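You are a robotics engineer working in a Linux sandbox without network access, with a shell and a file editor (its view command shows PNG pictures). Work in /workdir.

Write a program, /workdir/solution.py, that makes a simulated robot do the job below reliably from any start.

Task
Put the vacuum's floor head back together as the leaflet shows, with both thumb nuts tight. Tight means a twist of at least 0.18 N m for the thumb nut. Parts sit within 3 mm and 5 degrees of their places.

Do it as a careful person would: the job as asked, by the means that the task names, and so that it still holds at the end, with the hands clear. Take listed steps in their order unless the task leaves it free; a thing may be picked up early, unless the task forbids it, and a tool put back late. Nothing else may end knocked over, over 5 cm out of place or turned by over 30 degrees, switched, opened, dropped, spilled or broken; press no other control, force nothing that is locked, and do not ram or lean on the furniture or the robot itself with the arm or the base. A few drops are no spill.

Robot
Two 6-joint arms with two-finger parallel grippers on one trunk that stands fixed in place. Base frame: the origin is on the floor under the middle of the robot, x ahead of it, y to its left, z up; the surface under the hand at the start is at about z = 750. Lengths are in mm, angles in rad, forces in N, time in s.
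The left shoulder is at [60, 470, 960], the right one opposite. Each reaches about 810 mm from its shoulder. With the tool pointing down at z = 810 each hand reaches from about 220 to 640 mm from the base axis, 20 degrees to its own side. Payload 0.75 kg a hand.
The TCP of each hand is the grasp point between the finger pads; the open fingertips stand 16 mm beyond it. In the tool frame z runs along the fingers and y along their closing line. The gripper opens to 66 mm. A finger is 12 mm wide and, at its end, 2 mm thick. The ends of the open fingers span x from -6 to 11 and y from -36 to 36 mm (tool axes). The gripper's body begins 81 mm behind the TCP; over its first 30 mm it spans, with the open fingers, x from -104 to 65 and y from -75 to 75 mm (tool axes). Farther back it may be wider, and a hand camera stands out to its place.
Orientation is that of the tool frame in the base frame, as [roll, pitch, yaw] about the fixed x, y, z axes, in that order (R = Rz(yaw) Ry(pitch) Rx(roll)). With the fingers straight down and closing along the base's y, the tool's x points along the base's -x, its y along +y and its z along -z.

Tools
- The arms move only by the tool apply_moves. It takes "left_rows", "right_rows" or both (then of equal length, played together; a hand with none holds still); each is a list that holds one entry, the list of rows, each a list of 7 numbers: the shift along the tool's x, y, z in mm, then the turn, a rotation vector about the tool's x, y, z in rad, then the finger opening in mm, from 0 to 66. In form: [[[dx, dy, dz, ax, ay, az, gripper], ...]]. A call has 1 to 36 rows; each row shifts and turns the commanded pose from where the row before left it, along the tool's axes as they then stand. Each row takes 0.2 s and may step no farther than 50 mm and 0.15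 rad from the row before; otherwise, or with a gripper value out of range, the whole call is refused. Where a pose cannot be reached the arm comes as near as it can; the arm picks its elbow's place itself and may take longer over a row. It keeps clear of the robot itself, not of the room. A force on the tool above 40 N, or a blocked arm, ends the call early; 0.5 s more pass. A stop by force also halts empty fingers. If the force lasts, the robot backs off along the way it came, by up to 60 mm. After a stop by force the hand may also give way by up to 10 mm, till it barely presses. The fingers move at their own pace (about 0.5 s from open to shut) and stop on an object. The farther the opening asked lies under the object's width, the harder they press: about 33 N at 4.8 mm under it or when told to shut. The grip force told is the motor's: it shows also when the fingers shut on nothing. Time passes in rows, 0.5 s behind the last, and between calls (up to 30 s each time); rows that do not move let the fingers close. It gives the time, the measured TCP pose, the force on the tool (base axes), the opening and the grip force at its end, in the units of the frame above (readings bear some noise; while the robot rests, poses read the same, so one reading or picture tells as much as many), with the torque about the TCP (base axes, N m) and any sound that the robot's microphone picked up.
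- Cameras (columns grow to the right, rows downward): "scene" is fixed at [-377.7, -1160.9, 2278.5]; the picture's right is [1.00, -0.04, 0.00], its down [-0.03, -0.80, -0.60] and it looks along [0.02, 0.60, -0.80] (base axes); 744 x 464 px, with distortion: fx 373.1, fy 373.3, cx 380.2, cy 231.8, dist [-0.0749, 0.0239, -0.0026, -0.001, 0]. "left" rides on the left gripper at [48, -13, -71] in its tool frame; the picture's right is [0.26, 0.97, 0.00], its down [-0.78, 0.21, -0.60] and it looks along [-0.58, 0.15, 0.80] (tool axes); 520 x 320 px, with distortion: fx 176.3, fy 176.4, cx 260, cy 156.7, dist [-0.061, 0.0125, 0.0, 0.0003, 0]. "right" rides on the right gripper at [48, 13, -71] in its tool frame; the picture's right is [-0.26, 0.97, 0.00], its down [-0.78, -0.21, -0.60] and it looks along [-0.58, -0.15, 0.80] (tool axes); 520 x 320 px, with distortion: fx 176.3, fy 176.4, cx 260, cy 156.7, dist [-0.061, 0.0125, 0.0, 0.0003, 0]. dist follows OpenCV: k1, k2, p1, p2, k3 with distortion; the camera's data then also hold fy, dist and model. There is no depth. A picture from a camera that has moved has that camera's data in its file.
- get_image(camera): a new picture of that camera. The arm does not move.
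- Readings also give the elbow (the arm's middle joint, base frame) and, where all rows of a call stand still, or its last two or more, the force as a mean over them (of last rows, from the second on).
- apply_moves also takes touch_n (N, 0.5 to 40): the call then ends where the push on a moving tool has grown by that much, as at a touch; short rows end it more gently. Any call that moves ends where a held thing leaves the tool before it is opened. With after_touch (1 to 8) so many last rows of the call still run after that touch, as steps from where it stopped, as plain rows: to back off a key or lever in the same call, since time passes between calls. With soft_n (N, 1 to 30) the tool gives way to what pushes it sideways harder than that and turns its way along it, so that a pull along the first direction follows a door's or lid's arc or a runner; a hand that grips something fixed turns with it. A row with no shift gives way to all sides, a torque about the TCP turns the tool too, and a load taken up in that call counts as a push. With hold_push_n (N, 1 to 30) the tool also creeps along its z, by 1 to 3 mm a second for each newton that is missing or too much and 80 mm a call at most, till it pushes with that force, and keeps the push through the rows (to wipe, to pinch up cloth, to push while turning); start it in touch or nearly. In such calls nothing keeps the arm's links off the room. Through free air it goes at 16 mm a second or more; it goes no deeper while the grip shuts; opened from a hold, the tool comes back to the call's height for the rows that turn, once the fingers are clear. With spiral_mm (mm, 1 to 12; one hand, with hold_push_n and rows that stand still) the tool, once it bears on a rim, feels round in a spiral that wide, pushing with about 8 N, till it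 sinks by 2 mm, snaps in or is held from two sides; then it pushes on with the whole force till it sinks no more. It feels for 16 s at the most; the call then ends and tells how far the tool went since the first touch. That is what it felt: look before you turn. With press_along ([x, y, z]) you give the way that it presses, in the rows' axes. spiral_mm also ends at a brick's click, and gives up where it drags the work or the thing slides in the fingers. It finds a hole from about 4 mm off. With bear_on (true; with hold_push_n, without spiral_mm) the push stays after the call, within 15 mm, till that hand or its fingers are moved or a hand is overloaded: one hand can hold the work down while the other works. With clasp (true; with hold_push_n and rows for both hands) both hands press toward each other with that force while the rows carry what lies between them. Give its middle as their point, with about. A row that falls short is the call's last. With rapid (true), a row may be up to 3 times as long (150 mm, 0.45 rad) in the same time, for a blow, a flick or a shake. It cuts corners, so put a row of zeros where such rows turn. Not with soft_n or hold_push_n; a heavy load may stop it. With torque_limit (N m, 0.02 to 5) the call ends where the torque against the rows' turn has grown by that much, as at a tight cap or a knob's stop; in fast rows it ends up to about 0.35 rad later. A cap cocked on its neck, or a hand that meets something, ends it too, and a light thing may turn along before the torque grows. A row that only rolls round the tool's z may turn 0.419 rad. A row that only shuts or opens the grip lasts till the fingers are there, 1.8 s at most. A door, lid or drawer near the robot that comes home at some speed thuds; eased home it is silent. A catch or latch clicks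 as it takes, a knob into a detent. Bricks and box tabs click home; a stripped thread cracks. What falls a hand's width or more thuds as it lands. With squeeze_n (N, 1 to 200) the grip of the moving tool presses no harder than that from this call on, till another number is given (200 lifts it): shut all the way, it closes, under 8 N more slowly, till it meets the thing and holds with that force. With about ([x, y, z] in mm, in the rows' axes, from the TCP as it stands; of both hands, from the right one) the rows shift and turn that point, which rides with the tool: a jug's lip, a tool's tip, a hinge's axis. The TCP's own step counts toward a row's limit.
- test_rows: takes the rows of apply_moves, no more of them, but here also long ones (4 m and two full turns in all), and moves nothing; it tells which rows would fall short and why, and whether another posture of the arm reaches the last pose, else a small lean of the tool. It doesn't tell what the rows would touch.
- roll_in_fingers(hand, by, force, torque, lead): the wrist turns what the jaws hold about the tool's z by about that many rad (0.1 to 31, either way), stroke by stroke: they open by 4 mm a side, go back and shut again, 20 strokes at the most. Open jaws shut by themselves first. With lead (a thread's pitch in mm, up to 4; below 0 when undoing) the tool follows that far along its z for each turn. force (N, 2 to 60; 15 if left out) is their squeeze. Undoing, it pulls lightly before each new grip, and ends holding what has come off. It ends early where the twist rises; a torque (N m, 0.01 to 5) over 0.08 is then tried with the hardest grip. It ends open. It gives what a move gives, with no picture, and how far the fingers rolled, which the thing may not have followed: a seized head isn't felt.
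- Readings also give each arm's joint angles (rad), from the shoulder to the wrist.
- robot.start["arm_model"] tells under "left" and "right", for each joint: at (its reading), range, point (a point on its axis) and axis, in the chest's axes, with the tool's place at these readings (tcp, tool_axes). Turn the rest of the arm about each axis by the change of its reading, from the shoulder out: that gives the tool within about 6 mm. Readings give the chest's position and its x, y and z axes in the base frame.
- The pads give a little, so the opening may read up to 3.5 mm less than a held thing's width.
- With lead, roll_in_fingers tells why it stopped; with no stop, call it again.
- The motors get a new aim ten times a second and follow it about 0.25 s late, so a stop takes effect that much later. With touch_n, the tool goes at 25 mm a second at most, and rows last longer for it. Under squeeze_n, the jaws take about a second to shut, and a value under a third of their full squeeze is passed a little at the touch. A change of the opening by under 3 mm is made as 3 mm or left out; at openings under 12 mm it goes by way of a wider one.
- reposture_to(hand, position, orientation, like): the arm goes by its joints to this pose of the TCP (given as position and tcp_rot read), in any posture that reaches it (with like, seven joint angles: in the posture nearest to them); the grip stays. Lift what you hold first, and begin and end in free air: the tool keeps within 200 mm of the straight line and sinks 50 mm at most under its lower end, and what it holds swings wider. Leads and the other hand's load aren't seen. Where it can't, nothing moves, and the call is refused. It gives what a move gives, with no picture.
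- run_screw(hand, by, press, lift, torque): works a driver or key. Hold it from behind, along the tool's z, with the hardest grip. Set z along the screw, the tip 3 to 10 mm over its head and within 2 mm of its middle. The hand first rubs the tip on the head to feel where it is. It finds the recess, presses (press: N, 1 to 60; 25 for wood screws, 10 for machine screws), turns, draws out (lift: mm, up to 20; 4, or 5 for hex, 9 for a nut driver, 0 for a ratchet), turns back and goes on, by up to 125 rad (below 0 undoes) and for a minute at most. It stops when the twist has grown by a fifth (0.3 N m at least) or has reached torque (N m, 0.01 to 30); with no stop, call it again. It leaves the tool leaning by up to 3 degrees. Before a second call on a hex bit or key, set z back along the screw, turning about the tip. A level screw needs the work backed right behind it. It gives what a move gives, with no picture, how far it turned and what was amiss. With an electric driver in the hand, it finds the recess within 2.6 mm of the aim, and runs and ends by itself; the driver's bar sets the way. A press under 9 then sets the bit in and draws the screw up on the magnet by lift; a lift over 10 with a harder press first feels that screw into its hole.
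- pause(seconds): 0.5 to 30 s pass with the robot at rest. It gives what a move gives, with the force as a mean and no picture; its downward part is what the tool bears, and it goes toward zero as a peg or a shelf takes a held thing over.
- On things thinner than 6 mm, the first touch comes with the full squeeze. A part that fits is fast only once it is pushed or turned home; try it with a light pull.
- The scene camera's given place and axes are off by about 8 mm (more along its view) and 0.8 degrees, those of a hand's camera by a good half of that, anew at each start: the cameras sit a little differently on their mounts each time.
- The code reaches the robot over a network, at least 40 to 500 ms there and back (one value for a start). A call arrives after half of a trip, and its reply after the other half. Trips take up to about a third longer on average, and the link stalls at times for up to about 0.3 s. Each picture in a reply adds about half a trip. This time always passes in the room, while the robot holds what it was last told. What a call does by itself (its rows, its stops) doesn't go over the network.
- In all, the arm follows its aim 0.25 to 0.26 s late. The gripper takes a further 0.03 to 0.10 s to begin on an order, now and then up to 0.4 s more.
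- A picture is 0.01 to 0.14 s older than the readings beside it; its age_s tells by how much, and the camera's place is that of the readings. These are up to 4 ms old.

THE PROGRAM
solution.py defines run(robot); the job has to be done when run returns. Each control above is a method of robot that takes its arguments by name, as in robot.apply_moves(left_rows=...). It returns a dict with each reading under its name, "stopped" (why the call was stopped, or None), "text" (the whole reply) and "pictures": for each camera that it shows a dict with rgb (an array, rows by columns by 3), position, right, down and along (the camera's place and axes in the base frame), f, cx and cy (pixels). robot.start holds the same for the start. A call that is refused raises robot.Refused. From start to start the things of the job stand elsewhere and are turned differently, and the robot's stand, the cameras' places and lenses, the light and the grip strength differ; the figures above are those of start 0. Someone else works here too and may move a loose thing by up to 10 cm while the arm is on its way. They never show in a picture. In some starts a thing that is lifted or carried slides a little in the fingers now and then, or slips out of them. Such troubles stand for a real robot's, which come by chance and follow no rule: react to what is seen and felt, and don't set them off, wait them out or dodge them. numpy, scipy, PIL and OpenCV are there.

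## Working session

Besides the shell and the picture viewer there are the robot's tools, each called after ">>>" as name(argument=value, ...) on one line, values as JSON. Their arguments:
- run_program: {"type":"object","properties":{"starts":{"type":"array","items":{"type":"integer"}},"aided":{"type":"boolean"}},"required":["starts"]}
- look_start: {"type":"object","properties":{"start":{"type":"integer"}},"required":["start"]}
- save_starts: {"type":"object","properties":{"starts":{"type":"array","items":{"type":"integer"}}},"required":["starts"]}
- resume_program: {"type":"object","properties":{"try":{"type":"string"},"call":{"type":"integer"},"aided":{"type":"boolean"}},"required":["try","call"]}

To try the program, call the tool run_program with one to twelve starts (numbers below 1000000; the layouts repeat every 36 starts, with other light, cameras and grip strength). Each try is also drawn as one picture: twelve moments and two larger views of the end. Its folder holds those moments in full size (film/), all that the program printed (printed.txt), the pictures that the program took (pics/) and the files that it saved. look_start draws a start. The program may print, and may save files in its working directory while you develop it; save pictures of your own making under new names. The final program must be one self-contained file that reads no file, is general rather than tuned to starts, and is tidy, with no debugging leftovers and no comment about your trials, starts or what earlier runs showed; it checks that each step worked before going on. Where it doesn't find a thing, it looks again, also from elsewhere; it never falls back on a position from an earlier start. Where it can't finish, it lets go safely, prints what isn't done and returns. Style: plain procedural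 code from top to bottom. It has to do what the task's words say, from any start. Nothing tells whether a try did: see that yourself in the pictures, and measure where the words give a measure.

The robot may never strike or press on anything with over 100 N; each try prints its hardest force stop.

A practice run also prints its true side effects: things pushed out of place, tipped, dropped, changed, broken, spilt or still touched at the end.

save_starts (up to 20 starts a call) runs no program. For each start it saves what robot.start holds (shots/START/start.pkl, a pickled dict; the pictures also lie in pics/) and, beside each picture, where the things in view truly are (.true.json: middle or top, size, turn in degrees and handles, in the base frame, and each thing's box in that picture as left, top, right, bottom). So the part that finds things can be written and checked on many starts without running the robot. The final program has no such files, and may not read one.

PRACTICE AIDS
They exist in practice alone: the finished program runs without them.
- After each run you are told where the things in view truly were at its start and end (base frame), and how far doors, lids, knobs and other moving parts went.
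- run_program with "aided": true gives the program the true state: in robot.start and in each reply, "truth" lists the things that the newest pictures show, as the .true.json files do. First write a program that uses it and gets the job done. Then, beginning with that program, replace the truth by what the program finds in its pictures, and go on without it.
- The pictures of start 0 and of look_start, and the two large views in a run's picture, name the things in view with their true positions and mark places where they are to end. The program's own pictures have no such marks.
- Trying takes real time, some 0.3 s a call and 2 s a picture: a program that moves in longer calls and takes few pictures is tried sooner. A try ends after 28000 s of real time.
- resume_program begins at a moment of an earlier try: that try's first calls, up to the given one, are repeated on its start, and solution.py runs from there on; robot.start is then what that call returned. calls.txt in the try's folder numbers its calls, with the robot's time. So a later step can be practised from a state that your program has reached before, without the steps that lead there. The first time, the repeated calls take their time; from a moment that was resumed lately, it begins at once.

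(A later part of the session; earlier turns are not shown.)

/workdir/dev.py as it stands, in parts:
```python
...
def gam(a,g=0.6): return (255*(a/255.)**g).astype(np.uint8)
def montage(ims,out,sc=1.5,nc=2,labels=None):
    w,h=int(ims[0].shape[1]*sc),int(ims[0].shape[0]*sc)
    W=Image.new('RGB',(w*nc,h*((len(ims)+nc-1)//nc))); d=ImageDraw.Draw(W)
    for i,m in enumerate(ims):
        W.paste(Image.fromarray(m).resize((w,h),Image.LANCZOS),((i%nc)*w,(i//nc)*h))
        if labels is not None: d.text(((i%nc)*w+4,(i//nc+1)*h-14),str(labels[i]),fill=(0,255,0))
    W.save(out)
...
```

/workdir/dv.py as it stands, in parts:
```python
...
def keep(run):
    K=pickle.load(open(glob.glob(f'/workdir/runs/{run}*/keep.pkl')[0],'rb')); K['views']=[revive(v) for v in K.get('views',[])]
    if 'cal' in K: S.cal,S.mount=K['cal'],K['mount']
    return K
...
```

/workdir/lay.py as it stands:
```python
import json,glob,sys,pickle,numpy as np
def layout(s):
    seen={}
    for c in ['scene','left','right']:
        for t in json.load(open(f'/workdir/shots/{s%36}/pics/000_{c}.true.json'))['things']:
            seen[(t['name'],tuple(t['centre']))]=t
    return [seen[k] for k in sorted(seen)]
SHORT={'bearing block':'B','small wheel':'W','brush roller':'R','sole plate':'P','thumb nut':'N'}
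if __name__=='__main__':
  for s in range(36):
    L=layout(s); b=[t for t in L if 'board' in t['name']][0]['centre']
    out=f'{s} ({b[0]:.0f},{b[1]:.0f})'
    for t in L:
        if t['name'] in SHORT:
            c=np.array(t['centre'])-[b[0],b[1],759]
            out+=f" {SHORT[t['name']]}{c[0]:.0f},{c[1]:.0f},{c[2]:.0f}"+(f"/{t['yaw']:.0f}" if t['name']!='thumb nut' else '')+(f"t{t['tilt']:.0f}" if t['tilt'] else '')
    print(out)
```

```bash
cd /workdir; cat src/d_model.py src/g_plan.py
```

```text
# ---------------------------------------------------------------- the parts' shapes

def prism(corners, low, high, axes=(0, 1, 2), smooth=False):
    """A convex solid: its face planes, its corners, and its edges with the normals on both sides."""
    A, count = np.eye(3)[list(axes)], len(corners)
    foot, top = [np.c_[corners, np.full(count, z)] @ A for z in (low, high)]
    normals = unit(np.c_[(np.roll(corners, -1, 0) - corners)[:, ::-1] * [1, -1], np.zeros(count)]) @ A
    edges = []
    for i in range(count):
        edges += [(foot[i - 1], foot[i], normals[i - 1], -A[2], False),
                  (top[i - 1], top[i], normals[i - 1], A[2], False),
                  (foot[i], top[i], normals[i - 1], normals[i], smooth)]
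    planes = np.r_[np.c_[normals, (normals * foot).sum(1)], [[*-A[2], -low], [*A[2], high]]]
    return SimpleNamespace(planes=planes, corners=np.r_[foot, top], edges=edges)


def box(x0, x1, y0, y1, z0, z1):
    y0, y1 = sorted((y0, y1))
    return prism(np.array([(x0, y0), (x1, y0), (x1, y1), (x0, y1)], float), z0, z1)


def cylinder(radius, low, high, axes=(0, 1, 2), centre=(0, 0), sides=24):
    angles = np.arange(sides) * 2 * np.pi / sides
    return prism(centre + radius * np.c_[np.cos(angles), np.sin(angles)], low, high, axes, smooth=True)


def depth_in(solids, points):
    """How far points lie inside the solids; below zero outside."""
    return np.max([(solid.planes[:, 3] - points @ solid.planes[:, :3].T).min(-1) for solid in solids], 0)


def shape(solids, spacing):
    """A union of solids, with points along those of their edges that are edges of the whole."""
    edges = [edge for solid in solids for edge in solid.edges]
    counts = [max(1, int(norm(edge[1] - edge[0]) / spacing)) for edge in edges]
    a, b, one, two, smooth = [np.repeat([edge[k] for edge in edges], counts, 0) for k in range(5)]
    points = a + np.concatenate([(np.arange(count) + .5) / count for count in counts])[:, None] * (b - a)
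    filled = sum(depth_in(solids, points + .15 * (i * one + j * two)) > 0 for i, j in ((1, 1), (1, -1), (-1, 1)))
    keep = (filled == 0) | (filled == 2) & ~smooth
    corners = np.vstack([solid.corners for solid in solids])
    return SimpleNamespace(solids=solids, hull=corners[ConvexHull(corners).vertices], points=points[keep], along=unit(b - a)[keep], one=one[keep],
                           two=two[keep], smooth=smooth[keep], hollow=filled[keep] == 2,
                           size=norm(points).max())


def both_sides(*boxes):
    return [box(x0, x1, side * y0, side * y1, z0, z1) for x0, x1, y0, y1, z0, z1 in boxes for side in (1, -1)]


ALONG_X = (1, 2, 0)
SHAPES = {
    "housing": shape([box(-90.2, 30.1, -125.1, 125.1, 0, 4.2), box(-90.2, -86, -125.1, 125.1, 4.2, 39.6),
                      box(-38, -33.9, -125.1, 125.1, 4.2, 39.6), box(-33.9, 30.1, -80.6, 80.6, 4.2, 30),
                      *both_sides(*[(x0, x1, y0, y1, 4.2, 39.6) for x0, x1 in ((-86, -82.2), (-41.8, -38))
                                    for y0, y1 in ((107, 109.9), (122.9, 125.1))]),
                      *both_sides((-33.9, 30.1, 116, 125.1, 4.2, 30), (-33.9, -24, 89.3, 107.3, 4.2, 30),
                                  (20, 30.1, 89.3, 107.3, 4.2, 30)),
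                      *both_sides(*[(x0, x1, y0, y1, 4.2, z) for y0, y1 in ((80.6, 89.3), (107.3, 116))
                                    for x0, x1, z in ((-33.9, -5.5, 30), (-5.5, 1.5, 23), (1.5, 30.1, 30))]),
                      *[cylinder(2.9, 30, 44.5, centre=(-2, y), sides=12) for y in (52.3, -52.3)]], 3),
    "block": shape([box(-5.8, 5.8, -23.45, 23.45, -17.4, -1.8), *both_sides((-5.8, 5.8, 4.7, 23.45, -1.8, 17.4))], 2),
    "roller": shape([cylinder(13.7, -102.7, 102.7, ALONG_X), cylinder(3.9, -119.9, 119.9, ALONG_X, sides=12)], 3),
    "wheel": shape([cylinder(19.5, -6.5, 6.5, ALONG_X), cylinder(13, -6.9, 6.9, ALONG_X),
                    cylinder(2.8, -15.8, 15.8, ALONG_X, sides=12)], 2),
    "plate": shape([box(-60.3, -47.7, -125.2, 125.2, 6, 6.5), box(-16.3, .1, -125.2, 125.2, 6, 6.5),
                    box(-3, .1, -125.2, 125.2, -4.7, 6), box(.1, 60.3, -88, 88, -4.7, -4.2),
                    box(.1, 57.2, -14, 14, -4.2, 5.6),
                    *both_sides((-47.7, -16.3, 31.7, 38.3, 6, 6.5), (-47.7, -16.3, 101.9, 125.2, 6, 6.5),
                                (.1, 60.3, 108.4, 125.2, -4.7, -4.2), (.1, 6.5, 88, 108.4, -4.7, -4.2),
                                (50, 60.3, 88, 108.4, -4.7, -4.2)),
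                    *[cylinder(3.5, -4.5, -4, centre=(28.1, y), sides=12) for y in (52, -52)]], 3),
    "nut": shape([cylinder(12.85, -6, 5.8), cylinder(2.9, -6.2, 6, sides=12)], 2)}


# ---------------------------------------------------------------- fitting shapes to pictures

def hidden(solids, eye, points):
    """Which points cannot be seen from eye for the solids between."""
    way, result = unit(eye - points), np.zeros(len(points), bool)
    for solid in solids:
        slope = way @ solid.planes[:, :3].T + 1e-9
        reach = (solid.planes[:, 3] - .05 - points @ solid.planes[:, :3].T) / slope
        result |= np.where(slope < 0, reach, .4).max(1).clip(.4) < np.where(slope > 0, reach, 1e9).min(1)
    return result


def edges_seen(view, kind, T, others=()):
    """The points on a part's edges that a picture should show, their pixels and the normals there."""
    form, eye = SHAPES[kind], carry(inv(T), view.cam[:3, 3])
    one, two = [((eye - form.points) * normal).sum(1) > 0 for normal in (form.one, form.two)]
    ok = np.where(form.smooth, one != two, one | two | form.hollow)
    points = carry(T, form.points)
    pixels = project(view, points)
    along = project(view, points + .5 * form.along @ T[:3, :3].T) - pixels
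    ok &= (sample(view.free, pixels, 0) > .99) & (norm(along) > .1) & (carry(inv(view.cam), points)[:, 2] > 20)
    ok[ok] = ~hidden(form.solids, eye, form.points[ok])
    for other in others:
        back = inv(other.T)
        ok[ok] = ~hidden(SHAPES[other.kind].solids, carry(back, view.cam[:3, 3]), carry(back, points[ok]))
    return points[ok], pixels[ok], unit(along[ok])[:, ::-1] * [1, -1]


def edges_across(view, pixels, normals, reach):
    """Looks along the normals in half pixels: the steps, and at each where its edge lies and how clear it is."""
    steps = np.arange(-reach - 1, reach + 1.01, .5)
    profile = sum(sample(view.smooth, (pixels + aside * normals[:, ::-1] * [1, -1])[:, None]
                         + steps[:, None] * normals[:, None]) for aside in (-1.2, 0, 1.2)) / 3
    slope = norm(profile[:, 2:] - profile[:, :-2])
    before, at, after = slope[:, :-2], slope[:, 1:-1], slope[:, 2:]
    offsets = steps[2:-2] + np.clip(.25 * (before - after) / np.minimum(before - 2 * at + after, -1e-6), -.5, .5)
    contrast = at / (40 + profile[:, 2:-2].mean(2))
    return offsets, np.sqrt(np.clip((contrast - .02) / .2, 0, 1)) * ((at >= after) & (at > before))


def pixel_slopes(view, points, normals, frame):
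    """How far the pixels move along their normals as the points shift and turn with frame."""
    pixels = project(view, points)
    slopes = np.stack([((project(view, points + .1 * axis) - pixels) * normals).sum(1) / .1
                       for axis in frame[:3, :3].T], 1)
    return np.c_[slopes, np.cross(carry(inv(frame), points), slopes)]


def search(kind, T, views, spread, others, frame, reach=22):
    """The shift and turn in frame's axes, of about the size spread, that lays most edges on the pictures'."""
    clear, J = [], []
    for view in views:
        points, pixels, normals = edges_seen(view, kind, T, others)
        if len(points):
            clear.append(edges_across(view, pixels, normals, reach)[1])
            J.append(pixel_slopes(view, points, normals, frame))
    if not J:
        return np.zeros(6)
    every = sum(map(len, J)) // 400 + 1
    clear, J = np.vstack(clear)[::every].astype(np.float32), np.vstack(J)[::every]
    dice = np.random.default_rng(0)
    errors = np.r_[np.zeros((1, 6)), dice.normal(size=(3000, 6)) * spread]
    for blur, keep in ((1.4, 60), (1.1, 20), (.8, 5), (.6, 1)):
        support = np.minimum(cv2.GaussianBlur(clear, (13, 1), 2 * blur) * blur * 5, 1)
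        columns = np.clip(np.round(2 * (errors @ J.T + reach)).astype(int), 0, 4 * reach)
        scores = support[np.arange(len(J)), columns].mean(1) - .006 * norm(errors / spread) ** 2
        best = errors[np.argsort(-scores)[:keep]]
        stride = np.minimum(np.array(spread) / 3, .7 * blur / (np.sqrt((J ** 2).mean(0)) + 1e-9))
        errors = np.r_[best, np.repeat(best, 900 // keep, 0) + dice.normal(size=(900, 6)) * stride]
    return best[0]


def fit(kind, T, views, spread, others=(), frame=None):
    """Fits a part's edges to the pictures. spread is how far it may shift and turn in frame's axes.

    Gives the pose, the share of its edges that the pictures bear out, and how many points were seen."""
    frame, spread = pose(T[:3, 3]) if frame is None else frame, np.maximum(spread, 1e-5)
    held, error = inv(frame) @ T, search(kind, T, views, spread, others, frame)
    for reach in (3, 2, 1.5, 1.5, 1.5):
        moved = frame @ pose(error[:3], turn(error[3:]))
        H, g, borne, count = np.diag(spread ** -2), -error / spread ** 2, 0, 0
        for view in views:
            points, pixels, normals = edges_seen(view, kind, moved @ held, others)
            if len(points) < 5:
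                continue
            offsets, clear = edges_across(view, pixels, normals, reach)
            nearest = np.arange(len(points)), (clear * np.exp(-.5 * (offsets / (.6 * reach)) ** 2)).argmax(1)
            off, clear = offsets[nearest], clear[nearest]
            J = pixel_slopes(view, points, normals, pose(moved[:3, 3], frame))
            JW = J.T * clear / (1 + (off / (.4 * reach)) ** 2) ** 2 / (.25 * reach ** 2)
            H, g = H + JW @ J, g + JW @ off
            borne, count = borne + (clear * np.exp(-off ** 2)).sum(), count + len(points)
        error = error + np.linalg.solve(H, g)
    return frame @ pose(error[:3], turn(error[3:])) @ held, borne / max(count, 1), count


# ---------------------------------------------------------------- planning a grip

BOARD = box(-190, 190, -440, 440, -9, 0)
FIXTURES = [*both_sides((-106, -94, 100, 138, 0, 8), (-106, -80, 126, 138, 0, 8),  # the housing's nest
                        (31, 43, 100, 138, 0, 8), (10, 43, 126, 138, 0, 8)),
            cylinder(19, 30, 94, ALONG_X, (0, 20), sides=12),  # the housing's neck
            *[box(x - 3, x + 3, y - 6, y + 6, 0, 5) for x in (-14, 14) for y in (225, 365)],  # chocks
            *[box(x - 3, x + 3, y - 12, y + 12, 0, 5) for x in (-95, -125) for y in (-210, -290)],
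            *[box(x0, x1, y - 5, y + 5, 0, z) for x0, x1, z in ((-15, 25, 19), (45, 105, 9)) for y in (-220, -370)]]
STANDING = {"block": 18, "wheel": 20, "roller": 15.5, "nut": 6, "plate": 7}  # height of the middle at rest


def clearance(points, but=None):
    """How far each point is from the parts and fixtures."""
    room = -depth_in(FIXTURES, points)
    for part in [S.housing, *S.parts]:
        form = SHAPES[part.kind]
        if part is not but and norm(points - part.T[:3, 3]).min() < form.size + 40:
            room = np.minimum(room, -depth_in(form.solids, carry(inv(part.T), points)))
    return room


def gripper(opening):
    """Points on the fingers and on the front of the gripper's body, about the fingertips."""
    back = np.array([0, 3, 6, 10, 14, 19, 24, 30, 37, 45, 55, 66.])[:, None, None]
    x, y = np.linspace(0, 1, 5)[:, None], np.linspace(0, 1, 3)
    finger = np.stack(np.broadcast_arrays(-4.5 - .37 * back + x * (9.5 + .57 * back),
                                          opening / 2 + .1 * back + y * (2 + .33 * back), -back), -1).reshape(-1, 3)
    body = np.mgrid[-107:63:13, -75:76:15, -97:-96].reshape(3, -1).T
    camera = np.mgrid[28:69:10, -35:36:14, -78:-77].reshape(3, -1).T
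    return np.r_[finger, finger * [1, -1, 1], body, camera]


def finger_room(T, opening, part):
    """How much room the gripper has at T, leaving aside the part that it takes."""
    points = carry(T, gripper(opening))
    floor = np.minimum(points[:, 2] + 9, -depth_in([BOARD], points)).min()
    return clearance(points, part).min() if floor > 1.2 else 0


def level(v):
    return unit(np.cross(Z, v) + 1e-6 * X)


def holds(part):
    """Where a part can be gripped: point, closing line, width, depth past the point, and if that suits its seat."""
    middle, (x, y, z) = part.T[:3, 3], part.T[:3, :3].T
    if part.kind == "block":
        return [(middle, x, 12, 8, True), (middle, x, 12, -4, False), (middle, y, 47, 0, False),
                (middle, y, 47, -9, False)]
    if part.kind == "wheel":
        return [(middle, x, 14, -9, True), (middle, level(x), 40, 1, False)]
    if part.kind == "roller":
        return [(middle + along * x, level(x), 30, 1, abs(along) < 20) for along in (0, 15, -15, 35, -35)]
    if part.kind == "plate":
        return [(carry(part.T, (13, 0, 0)), y, 28, 1.7, True)]
    across = level(z)
    return ([(middle, turn(a * z) @ across, 26, 2.5, True) for a in np.arange(6) * np.pi / 6]
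            + [(middle, across, 26, -1, False), (middle, z, 12, -4, False)])


def grasps(part):
    """All ways to take a part that an arm reaches with room for the fingers, the easiest first."""
    found = []
    for rank, (point, closing, width, depth, seats) in enumerate(holds(part)):
        if abs(closing[2]) > .3:
            continue
        for lean in np.arange(-7, 8) * np.pi / 28:
            z = turn(lean * closing) @ unit(closing * closing[2] - Z)
            for y in (closing, -closing):
                T = pose(point + depth * z, np.c_[np.cross(y, z), y, z]) @ flat(TIP[0, 3] * (part.kind == "nut"), 0)
                hands = [hand for hand in HANDS if reaches(hand, T, before(T), shifted(T, 30 * Z))]
                for spare in (18, 10, 6) if hands else ():
                    opening = min(66, width + spare)
                    room = finger_room(T, opening, part)
                    if room > 1.5:
                        cost = 4 * abs(lean) + 3 / min(room, 8) + 6 / spare + rank * (part.kind != "nut") / 2
                        found += [SimpleNamespace(hand=hand, T=T, opening=opening, width=width, seats=seats,
                                                  cost=cost + strain(hand, T)) for hand in hands]
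                        break
    return sorted(found, key=lambda grasp: grasp.cost)


def before(T):
    """The pose from which the fingers go in to T."""
    return backed(T, max(45, (58 - T[2, 3]) / -T[2, 2]))


def grip_of(part, tip):
    """The part's pose about the fingertips; a round part is turned in itself so that it counts as upright."""
    grip = inv(tip) @ part.T
    up = -grip[2, :3]
    if part.kind in ("wheel", "roller"):
        return grip @ pose(R=turn(np.arctan2(-up[1], up[2]) * X))
    if part.kind == "nut" and up[2] < 0:
        return grip @ pose(R=DOWN)
    return grip


def headings(kind):
    """The turns about z that leave a part looking the same."""
    return {"plate": [0], "nut": np.arange(12) * np.pi / 6}.get(kind, [0, np.pi])


def seating(hand, kind, grip, seat):
    """The strain and the pose of the easiest way into a seat for a part that is held so; or None."""
    options = []
    for yaw in headings(kind):
        T = seat.T @ flat(0, 0, 0, yaw)
        tip = S.housing.T @ T @ inv(grip)
        lean = np.arccos(min(1, -tip[2, 2]))
        if lean < {"nut": .25, "block": .3}.get(kind, .5) and reaches(hand, tip, shifted(tip, 40 * Z)):
            options.append((strain(hand, tip), T))
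    return min(options, key=lambda option: option[0], default=None)


def resting_poses(part, grip):
    """Turns in which a held part may be put down, with what each costs; upright is best."""
    poses = [(0, np.eye(3), STANDING[part.kind])]
    if part.kind == "block":
        poses += [(4, turn(a * Y), 6) for a in (np.pi / 2, -np.pi / 2)]
    return [(cost + 2 * (1 + (grip[:3, :3] @ R.T)[2, 2]), R, height) for cost, R, height in poses
            if (grip[:3, :3] @ R.T)[2, 2] < -.65]


def free_place(hand, part, grip, opening, taker):
    """A free place on the mat where a held part can be put down, best within the taker's reach."""
    spots = np.array([(x, y, 0.) for x in (-160, -145, -130, -70, -30, 10, 60, 110) for y in np.arange(-380, 381, 20)])
    room = np.min([clearance(spots + height * Z, part) for height in (3, 15)], 0)
    takes = np.array([reaches(taker, downward(spot), downward(spot + 60 * Z)) for spot in spots])
    costs = 20 * ~takes + norm(spots - part.T[:3, 3]) / 300 + 60 / np.clip(room, 1, 45) + (spots[:, 0] < -150) / 4
    poses, form = resting_poses(part, grip), SHAPES[part.kind]
    options = sorted((costs[i] + cost, i, k) for i in np.flatnonzero(room > 20) for k, (cost, _, _) in enumerate(poses))
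    for cost, i, k in options[:80]:
        places = [flat(*spots[i, :2], poses[k][2], yaw) @ pose(R=poses[k][1]) for yaw in np.arange(8) * np.pi / 4]
        places = [T for T in places if reaches(hand, T @ inv(grip), before(T @ inv(grip)))]
        for T in sorted(places, key=lambda T: strain(hand, T @ inv(grip))):
            points = carry(T, form.points[::5])
            if (clearance(points, part).min() > 6 and np.all(np.abs(points[:, :2]) < [182, 432])
                    and finger_room(T @ inv(grip), opening, part) > 5):
                return cost + strain(hand, T @ inv(grip)), T
    return None


def plan(part, seat):
    """A grasp that takes the part straight to its seat; failing that, one that takes it to a better place."""
    options = grasps(part)
    direct = []
    for grasp in options if seat else ():
        found = grasp.seats and grasp.hand in seat.hands and seating(grasp.hand, part.kind, grip_of(part, grasp.T), seat)
        if found and found[0] < 3:
            direct.append((grasp.cost + found[0], grasp))
    if direct:
        best = min(direct, key=lambda option: option[0])[1]
        best.direct = True
        return best
    best = None
    for grasp in options:
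        if best is not None and grasp.cost > best.total - 1.3:
            break
        taker = seat.hands[0] if seat else grasp.hand
        found = free_place(grasp.hand, part, grip_of(part, grasp.T), grasp.opening, taker)
        if found and (best is None or grasp.cost + found[0] < best.total):
            best, grasp.total, grasp.direct, grasp.taker = grasp, grasp.cost + found[0], False, taker
    if best is None:
        raise Trouble(f"there is no way to take the {part.kind}")
    return best
```

```bash
cd /workdir; cat src/h_hand.py src/i_board.py
```

```text
# ---------------------------------------------------------------- taking and putting down

def others(part):
    return [other for other in [S.housing, *S.parts]
            if other is not part and norm(other.T[:3, 3] - part.T[:3, 3]) < 300]


def refit(part, views, spread):
    """Measures a part anew; True if the pictures show it about where it was thought to be."""
    T, share, count = fit(part.kind, part.T, views, spread, others(part))
    note("refit", part, T, share, count, views)
    if share > .45 and count > 15:
        part.T = T
    return share > .45 and count > 15


def measure_held(hand, part):
    """Measures how the part sits between the fingers, and gives the picture."""
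    view = look(hand)
    part.T = view.tip @ part.grip
    spread = {"wheel": [1.5, .2, 1.5, .005, 0, .005], "nut": [1.5, .3, 1.5, .005, .02, 0]}.get(
        part.kind, [1.5, .5, 1.5, .02, .1, .02])
    T, share, count = fit(part.kind, part.T, [view], spread, others(part), view.tip)
    note("held", part, T, share, count, [view])
    if share > .4 and count > 15:
        part.T = T
        part.grip = grip_of(part, view.tip)
    return view


def take(part, seat):
    """Picks a part up, and gives the grasp."""
    for _ in range(3):
        grasp, guess = plan(part, seat), part.T
        S.grip[grasp.hand] = 66
        travel(grasp.hand, before(grasp.T))
        if not refit(part, [look(grasp.hand)], [3, 3, .7, .01, .01, .1]):
            raise Trouble(f"the {part.kind} is not where it was")
        grasp.T, error = part.T @ inv(guess) @ grasp.T, gap(guess, part.T)
        if (norm(error[:3]) < 6 and norm(error[3:]) < .2 and reaches(grasp.hand, grasp.T)
                and finger_room(grasp.T, grasp.opening, part) > 1):
            break
    else:
        raise Trouble(f"no grip on the {part.kind} was settled")
    hand, T = grasp.hand, grasp.T
    S.grip[hand] = grasp.opening
    glide(hand, before(T), backed(T, 22), speed=60)
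    for back in (14, 7):
        creep(hand, backed(T, back)[:3, 3])
    settle(hand, T[:3, 3], 1, .7)
    width = jaws(hand, 0)
    say("took", part.kind, hand, grasp.direct, G(tip_at(hand), T), "width", width)
    if not -5 < width - grasp.width < 3:
        raise Trouble(f"the fingers missed the {part.kind}")
    part.grip = grip_of(part, tip_at(hand))
    part.grip[1, 3] *= part.kind == "plate"
    S.held = part
    glide(hand, raised(hand, shifted(tip_at(hand), 25 * Z), 0), raised(hand, tip_at(hand), 75), speed=80)
    measure_held(hand, part)
    return grasp


def bring(hand, part, T, height):
    """Moves a held part to that height over the pose T, setting it straight first if need be."""
    tip = shifted(T, height * Z) @ inv(part.grip)
    if norm(gap(tip_at(hand), tip)[3:]) > .015:
        glide(hand, shifted(tip, 4 * Z), speed=40)
    settle(hand, tip[:3, 3])


def lower(hand, part, T, *heights):
    for height in heights:
        creep(hand, (shifted(T, height * Z) @ inv(part.grip))[:3, 3])
    part.T = tip_at(hand) @ part.grip


def let_go(hand, spare=8):
    """Opens the fingers a little and draws them back."""
    relax(hand)
    jaws(hand, min(66, S.width[hand] + 2 + spare))
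    S.held = None
    glide(hand, raised(hand, before(tip_at(hand)), 0), speed=50)


def put_down(hand, part, opening, taker):
    found = free_place(hand, part, part.grip, opening, taker)
    if found is None:
        raise Trouble(f"there is no free place for the {part.kind}")
    T = found[1]
    travel(hand, shifted(T, 30 * Z) @ inv(part.grip))
    measure_held(hand, part)
    bring(hand, part, T, 10)
    lower(hand, part, T, 4, -1)
    let_go(hand)
    part.T = T


# ---------------------------------------------------------------- the steps of the leaflet

def measure_housing(views):
    """Measures where the housing lies in its nest; by the sole plate, once that covers it."""
    cover = [part for part in S.parts if part.kind == "plate" and part.done]
    if cover:
        cover[0].T = S.housing.T @ flat(-30, 0, 37)
        found = refit(cover[0], views, [2.5, 1.5, .5, .003, .003, .01])
        S.housing.T = flat(*cover[0].T[:2, 3], 0, heading(cover[0].T[:3, 0])) @ flat(30, 0)
    else:
        S.housing.T = flat(-2.5, 0)
        found = refit(S.housing, views, [2.5, 1.5, 0, 0, 0, .01])
    if not found:
        raise Trouble("the housing is not in its nest")


def hover(hand, part, place, height):
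    """Holds the part over a pose in the housing and measures both."""
    travel(hand, shifted(S.housing.T @ place, height * Z) @ inv(part.grip))
    measure_housing([measure_held(hand, part)])


def insert_block(hand, part, place):
    """Dips one lower corner of the block into the slot, draws it into the slot's corner and stands it up."""
    side = SIDE[hand]
    corner, vertex = np.array([-38, 109.9 * side, 40]), np.array([23.5, -6 * side, -18])

    def at(x, y, z, tilt=1., rock=1., twist=.025):
        R = turn(-twist * side * Z) @ turn(.18 * tilt * side * X) @ turn(.09 * rock * Y)
        return pose(corner + [x, -y * side, z] - R @ vertex, R @ place[:3, :3])

    def tip(*where):
        return S.housing.T @ at(*where) @ inv(part.grip)

    for _ in range(3):
        hover(hand, part, at(-2, -3.5, 0), 10)
        bring(hand, part, S.housing.T @ at(-2, -3.5, 0), 3)
        creep(hand, tip(-2, -3.5, -2.5)[:3, 3])
        glide(hand, tip(1, 2, -4), tip(1.5, 2, -6, .8, 0), tip(1.5, 2, -7, .6, 0, -.03), tip(1.5, 2, -7.5, .3, 0, .03),
              tip(1, 1.5, -8, 0, 0, -.025), tip(1, 1, -9, 0, 0, 0), speed=15, free=False)
        measure_held(hand, part)
        say("block z", part.T[2, 3])
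        if part.T[2, 3] < 52:
            glide(hand, tip(-.5, -.5, -38, 0, 0, 0), speed=40, free=False)
            return let_go(hand)
        relax(hand)
        glide(hand, shifted(tip_at(hand), 15 * Z), speed=40)
    raise Trouble("the block does not enter its slot")


def insert_roller(hand, part, place):
    hover(hand, part, place, 38)
    T = S.housing.T @ place
    bring(hand, part, T, 28)
    lower(hand, part, T, 20, 14, 9)
    say("roller", G(part.T, T))
    let_go(hand, 2)


def insert_wheel(hand, part, place):
    hover(hand, part, place, 36)
    T = S.housing.T @ place
    bring(hand, part, T, 28)
    lower(hand, part, T, 20, 10, 4, 0)
    say("wheel", G(part.T, T))
    let_go(hand)


def feel_onto_stud(hand, part, T, mouth, tilt, reach, pull=(0, 0, 0), depth=9):
    """Draws a tilted hole over a stud's top in sweeps until it hooks on, then levels and sinks it.

    T is the part's pose with the hole's mouth on the stud's top. Gives how far it has sunk."""
    top = carry(T, mouth)
    across = -outward(hand, top)
    out = np.cross(across, Z)

    def at(ahead, aside, down, lean=1., twist=0., pulled=0.):
        R = turn(twist * Z) @ turn(lean * tilt) @ T[:3, :3]
        place = top + (ahead - .4 * np.clip(down, 0, 4)) * out + aside * across - down * Z + pulled * np.array(pull)
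        return pose(place - R @ mouth, R) @ inv(part.grip)

    def sunk():
        return top[2] - carry(tip_at(hand) @ part.grip, mouth)[2]

    glide(hand, at(-reach - 9, 0, -12), speed=40)
    glide(hand, at(-reach - 3, 0, -4), speed=20)
    for ahead in np.arange(-reach, reach + 1.5, 1.25):
        glide(hand, at(ahead - .6, 1.5 + reach, 3), at(ahead, -1.5 - reach, 3.5), speed=10, free=False)
        d = carry(tip_at(hand) @ part.grip, mouth) - top
        say("sweep", d @ out, d @ across, d[2])
        if sunk() > 2:
            glide(hand, at(ahead, 0, 6, .7, .02), at(ahead, 0, 8, .5, -.02, .5), at(0, 0, 9, .3, .015, 1),
                  at(0, 0, (9 + depth) / 2, 0, -.015, 1), at(0, 0, depth, 0, 0, .5), speed=10, free=False)
            break
    return sunk()


def insert_plate(hand, part, place):
    T = shifted(S.housing.T @ place, 15 * Z)
    for reach in (2.5, 4, 6):
        travel(hand, shifted(T, 15 * Z) @ inv(part.grip))
        measure_held(hand, part)
        sunk = feel_onto_stud(hand, part, T, np.array([28, 0, -7]), -.14 * Y, reach, -6 * X, 19)
        say("plate", G(T, tip_at(hand) @ part.grip))
        if sunk > 12:
            return let_go(hand)
        relax(hand)
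        glide(hand, shifted(tip_at(hand), 20 * Z), speed=30)
    raise Trouble("the plate does not go over the studs")
def twist(hand):
    """The torque with which the hand turns about its own z, as the motors tell it, in N m."""
    return -forward(hand, S.q[hand])[:3, 2] @ S.reply[hand + "_torque"]


def start_nut(hand, part, place):
    """Feels the held nut onto its stud, on which it slides down to the thread."""
    for _ in range(5):
        hover(hand, part, place, 26)
        T = shifted(S.housing.T @ place, -1.5 * np.cross(Z, outward(hand, place[:3, 3])))
        lower(hand, part, T, 20, 15, 10)
        say("nut at", G(S.housing.T @ place, part.T))
        down = -tip_at(hand)[2, :3]
        if not send(hand, [[0] * 6] * 5, hold_push_n=8, spiral_mm=4, press_along=down.tolist()):
            send(hand, [[*down, 0, 0, 0]] * 12, touch_n=.5)  # a stop takes the command back to the arm
        S.aim[hand] = S.q[hand].copy()
        measure_housing([measure_held(hand, part)])
        miss = gap(S.housing.T @ place, part.T)
        say("nut on", G(S.housing.T @ place, part.T))
        if miss[2] < 8 and norm(miss[:2]) < 4:
            jaws(hand, 35)
            S.held = None
            return
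        glide(hand, shifted(tip_at(hand), 20 * Z), speed=30)
    raise Trouble("the nut does not go onto its stud")


def grip_nut(hand, part, angle):
    """Winds the open hand back to that angle, sets the wrist's axis over the nut and shuts the fingers."""
    tip = tip_at(hand)
    lean = np.cross(tip[:3, 2], -Z)
    if norm(lean) > .04:
        glide(hand, nudge(tip, np.r_[0, 0, 0, lean]), speed=30)
    roll(hand, angle - .1)
    roll(hand, angle)
    part.T = flat(*part.T[:3, 3])
    if not refit(part, [look(hand)], [2, 2, 2, .01, .01, 0]):
        raise Trouble("the nut is not on its stud")
    tip = tip_at(hand)
    place = np.r_[part.T[:2, 3], max(part.T[2, 3] - 3.5, 38.5)] + TIP[0, 3] * tip[:3, 0]
    settle(hand, place, 1.8, .8)
    say("  nut", part.T[:3, 3], tip[:3, 3] - place, tip_at(hand)[:3, 3] - place, norm(tip[:2, 2]))
    if not 20 < jaws(hand, 0) < 28:
        raise Trouble("the fingers missed the nut")


def tighten(hand, part):
    """Runs the nut down in long strokes, then tightens it in small steps. Gives the twist reached."""
    snug = False
    for _ in range(16):
        grip_nut(hand, part, -1 if snug else -2.6)
        if snug and part.T[2, 3] < 41.5 and tip_at(hand)[2, 3] > 35.5:
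            twists = []
            while S.q[hand][5] < 1 and max(twists, default=0) < S.drag[hand] + .31:
                roll(hand, S.q[hand][5] + .07)
                twists.append(twist(hand))
                if S.width[hand] > 24.7 and twists[-1] > S.drag[hand] + .24:
                    break
            say("  twists", S.drag[hand], twists, S.width[hand])
            if max(twists) > S.drag[hand] + .24:
                return max(twists) - S.drag[hand]
            snug = max(twists) > S.drag[hand] + .1
        else:
            snug = roll(hand, 2.6, .22, torque_limit=.15) is not None
        jaws(hand, 35)
    raise Trouble("the nut does not get tight")


def measure_drag(hand):
    """What the wrist's own friction reads as while it turns freely."""
    readings = []
    for _ in range(6):
        roll(hand, S.q[hand][5] + .07)
        readings.append(twist(hand))
    say("drag", readings)
    S.drag[hand] = np.mean(sorted(readings)[2:])


def insert_nut(hand, part, place):
    measure_drag(hand)
    start_nut(hand, part, place)
    say("tight", tighten(hand, part))
    let_go(hand)


# ---------------------------------------------------------------- sliding the board

def shove(hand, way, down, slack):
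    """Moves the fingertips by way, bearing down with down N; after some slack the board comes along."""
    start, ahead, gone = tip_at(hand), 0, 0
    while gone < norm(way) - 10 and ahead < gone + 90:
        target = min(ahead, norm(way))
        q = joints_for(hand, shifted(start, unit(way) * target))
        force = (10 + (ahead - target) / 4) * unit(way) - down * Z
        command(hand, q + slopes(hand, q)[:, :3] @ force / STIFFNESS, step=.02)
        ahead, gone = ahead + 8, gap(start, tip_at(hand))[:3] @ unit(way)
        say("shove", ahead, G(start, tip_at(hand)), np.round(S.reply[hand + "_mean force"]))
    relax(hand)
    moved = gap(start, tip_at(hand))[:3] - slack * unit(way)
    S.cal[:2] += (turn(S.cal[3] * Z) @ moved)[:2]


def haul_board(goal):
    """Draws the board to where both arms reach the whole housing, by the housing's near wall."""
    way = turn(-S.cal[3] * Z) @ np.r_[goal - S.cal[:2], 0]
    options = []
    for hand in HANDS:
        for y in np.arange(-90, 91, 10):
            for lean in (0, .1, .2, .3):
                for yaw in (np.pi / 2, -np.pi / 2):
                    T = downward(carry(S.housing.T, (-88, y, 10)), yaw, -lean * SIDE[hand] * X)
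                    if reaches(hand, T, before(T), shifted(T, way)) and finger_room(T, 24, S.housing) > 4:
                        twist = abs(np.cross(T[:3, 3], way)[2]) / 320 ** 2
                        options.append((10 * twist + lean + .05 * abs(joints_for(hand, T)[5]), len(options), hand, T))
    if not options:
        raise Trouble("the housing is out of reach")
    _, _, hand, T = min(options)
    say("haul", hand, way, T[:3, 3], T[:3, 2])
    S.grip[hand] = 24
    travel(hand, before(T))
    look(hand)
    glide(hand, before(T), backed(T, 12), speed=50)
    settle(hand, T[:3, 3], 1.5)
    if not 1 < jaws(hand, 0) < 10:
        raise Trouble("the fingers missed the housing's wall")
    shove(hand, way, 5, 2)
    jaws(hand, 20)
    glide(hand, raised(hand, backed(tip_at(hand), 50), 0), speed=50)
    loosen_board(30)
    find_board(hand, first_time=False)


def push_board(way):
    """Pushes the board along x or y, with the shut fingertips on the mat against the housing."""
    along = unit(way)
    aside = np.clip(wrap(S.cal[3] - S.home[2]) * 280 ** 2 / norm(way), -60, 60)
    place = carry(S.housing.T, (-102, aside, 3) if along[0] else (-5, -137 * along[1], 3))
    way = way + 22 * along
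    options = []
    for hand in HANDS:
        for yaw in np.arange(4) * np.pi / 2:
            for lean in (.3, .4, .5, .6):
                T = downward(place, yaw, lean * np.cross(along, Z))
                if (reaches(hand, T, before(T), shifted(T, way), before(shifted(T, way)))
                        and finger_room(shifted(T, 7 * along), 0, None) > 1):
                    options.append((strain(hand, T) + strain(hand, shifted(T, way)) + lean, len(options), hand, T))
    if not options:
        raise Trouble("the housing is out of reach")
    _, _, hand, T = min(options)
    say("push", hand, way, T[:3, 3], T[:3, 2])
    S.grip[hand] = 0
    travel(hand, before(T))
    glide(hand, backed(T, 12), speed=50)
    settle(hand, T[:3, 3], 2)
    shove(hand, way, 6, 14)
    S.grip[hand] = 0
    glide(hand, raised(hand, before(tip_at(hand)), 0), speed=50)
    S.grip[hand] = 66
    loosen_board(12)
    for yaw in (-1.57, -.8, 0):
        T = vantage(hand, (-90, 90 * SIDE[hand], 0), 250, yaw * SIDE[hand])
        if T is not None:
            travel(hand, T)
            view = look(hand)
            if view.located:
                return measure_housing([view])
    raise Trouble("the board was lost from sight")


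def return_board():
    """Pushes the board back to where it lay, stopping a little short of the things behind it."""
    for axis in (1, 0, 1, 0):
        way = turn(-S.cal[3] * Z) @ np.r_[S.home[:2] - [14, 0] - S.cal[:2], 0]
        say("return", way, S.cal[3] - S.home[2])
        if abs(way[axis]) > 16 and (axis == 1 or way[0] > 0):
            push_board(way * np.eye(3)[axis])
    if norm(S.home[:2] - S.cal[:2]) > 42:
        raise Trouble("the board is not back in its place")
```

```bash
cd /workdir; cat src/hook.py; for f in x1.py xs.py x6.py t9.py dv.py rp.py mk; do echo "#### $f"; cat $f; done; ls
```

```text
# ---- dev only
import pickle, time, traceback, os
np.set_printoptions(precision=2, suppress=True, linewidth=220)
LOG=[]
class Spy:
    def __init__(s,r): s.r=r; s.start=r.start; s.Refused=r.Refused; s.n=0; LOG.append(('start',{},r.start))
    def __getattr__(s,name):
        def f(**kw):
            out=getattr(s.r,name)(**kw); s.n+=1; LOG.append((name,kw,out))
            if name!='get_image':
                ex=' | '.join(l for l in out['text'].split('\n') if not l.startswith(('left_','right_','chest','clock','stops so far')) and 'joints allow' not in l)
                if ex: print(f'   [{s.n}] {name}:',ex[:VERB])
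            return out
        return f
VERB=260
KEEP={}
def dump():
    pickle.dump(LOG,open('log.pkl','wb')); pickle.dump(KEEP,open('keep.pkl','wb'))
def truth(cam='scene'):
    r=S.robot.get_image(camera=cam); T=r.get('truth') or []
    return T['things'] if isinstance(T,dict) else T
KIND={'bearing block':'block','small wheel':'wheel','brush roller':'roller','sole plate':'plate','thumb nut':'nut','floor head housing':'housing'}
def true_parts(L=None):
    L=L or truth()
    b=[t for t in L if 'board' in t['name']][0]; B=flat(*b['centre'][:2],759,np.radians(b['yaw']+90)); P=[]
    for t in L:
        k=KIND.get(t['name'])
        if k and k!='housing': P.append(SimpleNamespace(kind=k,T=inv(B)@flat(*t['centre'],np.radians(t['yaw']+(90 if k=='plate' else 0))),tilt=t['tilt']))
    return P
def tell(kind=None):
    print('  TRUE',' | '.join(f"{p.kind} {p.T[:3,3].round(1)} {np.degrees(heading(p.T[:3,0])):.0f} t{p.tilt}" for p in true_parts() if kind in (None,p.kind)))
def store(v,parts=(),tag=''):
    KEEP.setdefault('views',[]).append({**{k:x for k,x in v.__dict__.items() if k in('hand','q','K','dist','width','located','cam','tip')},'rgb':v.rgb.astype(np.uint8),'free':v.free.astype(np.uint8),'parts':[SimpleNamespace(kind=p.kind,T=p.T.copy()) for p in parts],'tag':tag})
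def G(A,B):
    g=gap(A,B); return f"{g[:3].round(1)} {(g[3:]*1000).round(0)}"
def save_state():
    KEEP['S']={k:v for k,v in S.__dict__.items() if k not in('robot','reply','views')}; KEEP['cal']=S.cal; KEEP['mount']=S.mount
def short(x):
    if isinstance(x,(float,np.floating)): return f'{x:.2f}' if abs(x)<3 else f'{x:.1f}'
    if isinstance(x,(list,tuple)): return '('+' '.join(map(short,x))+')'
    return str(x)
def say(*a): print(f'[{S.robot.n}]',*map(short,a))
def note(tag,part,T,share,count,views):
    if LOUD: say('  ',tag,part.kind,G(part.T,T),f'{share:.2f} {count}')
    for v in views: store(v,[SimpleNamespace(kind=part.kind,T=T)],f'{S.robot.n} {tag} {part.kind} {share:.2f}')
LOUD=True
def checkpoint(name):
    pickle.dump({'n':S.robot.n,'S':{k:v for k,v in S.__dict__.items() if k not in('robot','reply','views')}},open(f'cp_{name}.pkl','wb')); print('CHECKPOINT',name,S.robot.n)
def restore(robot,run,name):
    import glob
    c=pickle.load(open(glob.glob(f'/workdir/runs/{run}*/cp_{name}.pkl')[0],'rb')); S.__dict__.update(c['S']); S.robot=Spy(robot); S.robot.n=c['n']; S.reply=robot.start
def spy(view,rough,miss,marks,information,odd,firm):
    if GRID or odd: say('     grid',int(rough),miss[:3].round(1),(miss[3:]*1000).round(),marks,float(np.sqrt(np.trace(np.linalg.inv(information)[:3,:3]))),'odd'*int(odd),'firm'*int(firm))
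GRID=False
#### x1.py
def run(robot):
    begin(Spy(robot))
    try:
        V=[]; KEEP['true']=true_parts()
        for h in HANDS:
            find_board(h); V+=survey(h); print(h,S.cal[:4],S.cal[OFFSETS[h]]*1000,S.cal[MOUNT[h]][:3],''.join(str(int(v.located)) for v in V))
    except Exception: traceback.print_exc(file=__import__('sys').stdout)
    KEEP['views']=[{**{k:x for k,x in v.__dict__.items() if k not in('smooth','mat')},'rgb':v.rgb.astype(np.uint8),'free':v.free.astype(np.uint8)} for v in V]; KEEP['cal']=S.cal; KEEP['mount']=S.mount
    KEEP['true2']=true_parts(); LOG.clear(); dump()
def say(*a): pass
#### xs.py
def seats():
    L=[]
    for kind,x,y,z,yaw in (('block',-62,116.4,22,np.pi/2),('roller',-62,0,24.2,np.pi/2),('wheel',-2,98.3,25.5,np.pi/2),('plate',-30,0,37,0),('nut',-2,52.3,40,0)):
        L+=[SimpleNamespace(kind=kind,T=flat(x,y*SIDE[h],z,yaw),hands=[h]) for h in HANDS] if y else [SimpleNamespace(kind=kind,T=flat(x,y,z,yaw),hands=list(HANDS))]
    return L
def install(seat):
    for _ in range(3):
        part=max([p for p in S.parts if p.kind==seat.kind and not p.done],key=lambda p:p.T[1,3]*SIDE[seat.hands[0]])
        try: g=take(part,seat)
        except Trouble as e:
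            say(e); h=S.out; S.held=None; jaws(h,66); glide(h,raised(h,tip_at(h),80)); refit(part,[look(h)],[5,5,2,.03,.03,.1]); continue
        if g.direct:
            place=seating(g.hand,part.kind,part.grip,seat)[1]
            globals()['insert_'+part.kind](g.hand,part,place); part.T=S.housing.T@place; part.done=True
            S.grip[g.hand]=66; travel(g.hand,shifted(tip_at(g.hand),10*Z)); v=look(g.hand); refit(part,[v],[1.5,1.5,2,.03,.03,.03]); tell(part.kind); return
        put_down(g.hand,part,g.opening,g.taker)
#### x6.py
def seats():
    L=[]
    for kind,x,y,z,yaw in (('block',-62,116.4,22,np.pi/2),('roller',-62,0,24.2,np.pi/2),('wheel',-2,98.3,25.5,np.pi/2),('plate',-30,0,37,0),('nut',-2,52.3,40,0)):
        L+=[SimpleNamespace(kind=kind,T=flat(x,y*SIDE[h],z,yaw),hands=[h]) for h in HANDS] if y else [SimpleNamespace(kind=kind,T=flat(x,y,z,yaw),hands=list(HANDS))]
    return L
def install(seat):
    for _ in range(3):
        part=max([p for p in S.parts if p.kind==seat.kind and not p.done],key=lambda p:p.T[1,3]*SIDE[seat.hands[0]])
        g=take(part,seat)
        if g.direct:
            place=seating(g.hand,part.kind,part.grip,seat)
            globals()['insert_'+part.kind](g.hand,part,place); part.T=S.housing.T@place; part.done=True
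            S.grip[g.hand]=66; travel(g.hand,shifted(tip_at(g.hand),10*Z)); v=look(g.hand); refit(part,[v],[1.5,1.5,2,.03,.03,.03]); tell(part.kind); return
        put_down(g.hand,part,g.opening,g.taker)
def run(robot):
    begin(Spy(robot))
    try:
        S.parts=true_parts(); S.housing=SimpleNamespace(kind='housing',T=flat(-1.5,0)); S.held=None
        for p in S.parts: p.done=False
        for h in HANDS:
            find_board(h)
            for x,y,yaw in ((0,300,-1.57),(0,100,-1.57),(-120,230,0)): travel(h,vantage(h,(x,y*SIDE[h],0),250,yaw*SIDE[h])); look(h)
        checkpoint('found')
        haul_board(np.array([445.,0])); say(S.cal[:4]*[1,1,1,100]); checkpoint('hauled')
        for i,seat in enumerate(seats()[:6]):
            install(seat); checkpoint(f's{i}')
    except Exception: traceback.print_exc(file=__import__('sys').stdout)
    save_state(); dump()
#### t9.py
from dv import *
def grid_overlay(v,sc=1):
    im=cv2.resize(gam(v.rgb,.75),None,fx=sc,fy=sc)
    P=np.mgrid[-150:151:50,-400:401:50,0:1].reshape(3,-1).T
    for u in project(v,P)[(carry(inv(v.cam),P)[:,2]>30)]: cv2.circle(im,tuple(((u+.5)*sc).round().astype(int).tolist()),1,(0,255,0),-1)
    return im
if __name__=='__main__':
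    V=[v for r in sys.argv[1].split(',') for v in keep(r)['views'][int(sys.argv[2]):int(sys.argv[3])]]
    montage([grid_overlay(v) for v in V],'pics/a.png',.95,4,[f'{i} {v.hand} {v.located}' for i,v in enumerate(V)])
#### dv.py
import pickle,sys,os,time,glob,numpy as np,cv2
os.system('cd /workdir; cat src/[a-z]_*.py > sol.py')
from sol import *
from dev import montage,gam
from lay import layout
np.set_printoptions(precision=2,suppress=True,linewidth=220)
KIND={'bearing block':'block','small wheel':'wheel','brush roller':'roller','sole plate':'plate','thumb nut':'nut','floor head housing':'housing'}
def revive(v):
    v=SimpleNamespace(**v); v.rgb=v.rgb.astype(np.float32); v.free=v.free.astype(np.float32); v.smooth=cv2.GaussianBlur(v.rgb,(0,0),.6); return v
def keep(run):
    K=pickle.load(open(glob.glob(f'/workdir/runs/{run}*/keep.pkl')[0],'rb')); K['views']=[revive(v) for v in K.get('views',[])]
    if 'cal' in K: S.cal,S.mount=K['cal'],K['mount']
    return K
def true_parts(L):
    b=[t for t in L if 'board' in t['name']][0]; B=flat(*b['centre'][:2],759,np.radians(b['yaw']+90)); P=[]
    for t in L:
        k=KIND.get(t['name'])
        if k=='housing': P.append(SimpleNamespace(kind=k,T=np.eye(4),tilt=0))
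        elif k: P.append(SimpleNamespace(kind=k,T=inv(B)@flat(*t['centre'],np.radians(t['yaw']+(90 if k=='plate' else 0))),tilt=t['tilt']))
    return P
def overlay(v,parts,sc=3,g=.7,others=True):
    im=cv2.resize(gam(v.rgb,g),None,fx=sc,fy=sc,interpolation=cv2.INTER_CUBIC)
    for p in parts:
        for u in edges_seen(v,p.kind,p.T,[o for o in parts if o is not p] if others else ())[1]: cv2.circle(im,tuple(((u+.5)*sc-.5).round().astype(int).tolist()),1 if sc>2.5 else 0,(0,255,255),-1)
    return im
def crop(v,parts,place,half=40,sc=5,g=.6):
    c=project(v,np.array(place,float)).round().astype(int); im=np.pad(overlay(v,parts,sc,g),((200*sc,200*sc),(200*sc,200*sc),(0,0))); c=np.clip(c,-100,[620,420])+200
    return im[(c[1]-half)*sc:(c[1]+half)*sc,(c[0]-half)*sc:(c[0]+half)*sc]
#### rp.py
import pickle,glob,sys,os,importlib
class Fake:
    class Refused(Exception): pass
    def __init__(s,run,upto=None):
        s.L=pickle.load(open(glob.glob(f'/workdir/runs/{run}*/log.pkl')[0],'rb')); s.start=s.L[0][2]; s.i=0; s.upto=upto
    def __getattr__(s,name):
        def f(**kw):
            s.i+=1
            if s.i>=len(s.L) or s.i==s.upto: raise KeyboardInterrupt('end of log')
            n,k,out=s.L[s.i]
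            if n!=name: raise KeyboardInterrupt(f'diverged at {s.i}: {name} vs {n}')
            return out
        return f
def replay(run,upto=None):
    import solution
    solution.dump=lambda:None; solution.checkpoint=lambda n:None
    try: solution.run(Fake(run,upto))
    except KeyboardInterrupt as e: print(e)
    return solution
if __name__=='__main__': replay(sys.argv[1])
#### mk
#!/bin/bash
cd /workdir; cat src/[a-z]_*.py > sol.py; cat sol.py src/hook.py "$@" > solution.py; python -c "import solution"
base.py
c008.pkl
c008b.pkl
dev.py
dims.py
dv.py
f1.pkl
f1.py
grid0.py
lay.py
mdl0.py
mk
mont.py
old
pics
plot.py
rp.py
runs
shots
sol.py
solution.py
src
start0
sv.py
t10.py
t11.py
t12.py
t13.py
t14.py
t15.py
t2.py
t3.py
t4.py
t5.py
t6.py
t7.py
t8.py
t9.py
tab.py
x1.py
x2.py
x3.py
x4.py
x5.py
x6.py
x7.py
x8.py
xl.py
xs.py
```

```bash
cd /workdir; for s in 36 37 38 39 40 41 42 43 44 45 46 47; do echo $s; grep -E "^(left|right) " runs/045_start$s/printed.txt; done; python - <<'E'
from dv import *
K=keep('045_start46'); V=K['views']
ims=[]
for i in (11,13):
    v=V[i]; ims.append(cv2.resize(gam(v.rgb,.6),None,fx=1.8,fy=1.8,interpolation=cv2.INTER_CUBIC))
K=keep('045_start47'); V=K['views']
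for i in (11,13):
    v=V[i]; ims.append(cv2.resize(gam(v.rgb,.6),None,fx=1.8,fy=1.8,interpolation=cv2.INTER_CUBIC))
montage(ims,'pics/a.png',1,2)
E
```

```text
36
left [491.55   8.17 758.15   0.02] [ 2.91  3.36 -3.   48.63 18.31  3.36] [ 2.27 -2.63  2.34] 00111111
right [479.52  -2.46 759.36  -0.01] [-15.25  -1.21  -3.37  18.99  53.39 -33.68] [-2.58  3.03  2.16] 0011111111011111
37
left [489.38   1.85 757.76   0.01] [  2.22  -0.1    5.93   5.25 -16.95 -17.61] [-5.88  2.41 -3.2 ] 00111111
right [488.61   1.8  758.08   0.  ] [ -9.86  -1.     1.34  35.34 -31.28  14.94] [  7.17  -1.13 -11.02] 0011111101111110
38
left [489.09 -48.2  758.63   0.01] [  0.99  -4.37   9.51   7.57 -23.59  -6.28] [ 5.64 -2.87 -6.7 ] 00111111
right [491.67 -45.04 758.91   0.01] [-10.3    1.09  -8.96  48.19 -29.06   9.75] [ 2.74 -2.68 -1.46] 0011111100111110
39
left [540.01  -5.01 759.19  -0.  ] [  5.17  -4.21   4.75 -39.3  -41.86  66.96] [ 5.4  -2.04 -5.38] 00111110
right [544.39   1.82 759.59   0.  ] [-21.14  -5.14   1.49  56.06 -35.97  62.02] [ 2.32 -3.51 -4.21] 0011111001110110
40
left [486.46  43.93 757.48  -0.01] [  2.13   0.62   0.62 -37.6  -21.27 -82.48] [ 1.75 -2.16 -3.92] 00111110
right [491.19  51.7  754.34   0.  ] [-47.22  -8.01  18.57 123.65 -40.53  17.48] [ 2.78 -0.15  0.96] 0011111000110100
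41
left [484.3   38.36 759.26  -0.02] [  3.39  -7.84   5.15 -66.22 -40.57 -54.34] [ 1.9   2.31 -6.49] 00100110
right [490.72  46.64 759.46  -0.01] [ -4.98  -0.92   2.09  -5.19 -11.75   7.25] [-1.12 -3.57  0.32] 0010011011011111
42
left [523.17  35.66 756.67  -0.04] [-43.79   0.56 -18.    40.74  15.81  -1.91] [4.48 3.88 0.06] 00111110
right [537.24  49.85 757.87  -0.  ] [ 11.26   9.31 -13.38 -40.55   7.79 -33.15] [-5.99  0.72  5.13] 0011111011111111
43
left [488.07 -51.61 758.35   0.  ] [ 10.02   1.14  -4.77 -26.2   -2.48  36.82] [-5.17  2.06  8.22] 00111111
right [478.69 -58.84 758.28  -0.01] [-13.59   2.64  -1.97 -32.03  14.15  17.73] [4.58 0.53 1.84] 0011111100100010
44
left [488.37  48.81 757.39   0.  ] [  2.01   4.28  -6.82  -4.97  -3.44 -13.81] [ 9.89  1.24 -1.77] 00111110
right [486.3   47.87 757.59  -0.  ] [ 12.31  -1.37   4.65 -42.67  -1.85  15.47] [-0.11  5.5  -2.44] 0011111011011100
45
left [486.36  47.68 757.55  -0.  ] [  2.12  -2.79   5.74 -16.81 -20.43   8.94] [ 2.92  3.94 -6.47] 00111111
right [485.48  48.59 757.86  -0.01] [-9.86 -6.58  9.38 10.7  22.54 46.73] [-3.34 -0.8   5.17] 0011111111010110
46
left [489.19 -61.67 760.77  -0.01] [  7.74  -2.64  -7.65 -76.92 -42.11 -67.62] [ 4.55 -2.43  0.76] 00111110
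right [502.69 -50.53 761.31   0.01] [-39.62  -4.83  -0.49  50.54 -47.32 -49.95] [0.83 1.03 4.45] 0011111000000000
47
left [492.62  60.63 760.39   0.03] [ 10.77   3.3  -10.23  45.53  28.64 -26.86] [-6.88 -2.83  5.71] 00111111
right [472.72  39.56 759.95  -0.02] [ -8.15 -10.05   8.74  -7.59  44.19  -7.63] [-3.2  -1.4   6.44] 0011111100000001
```

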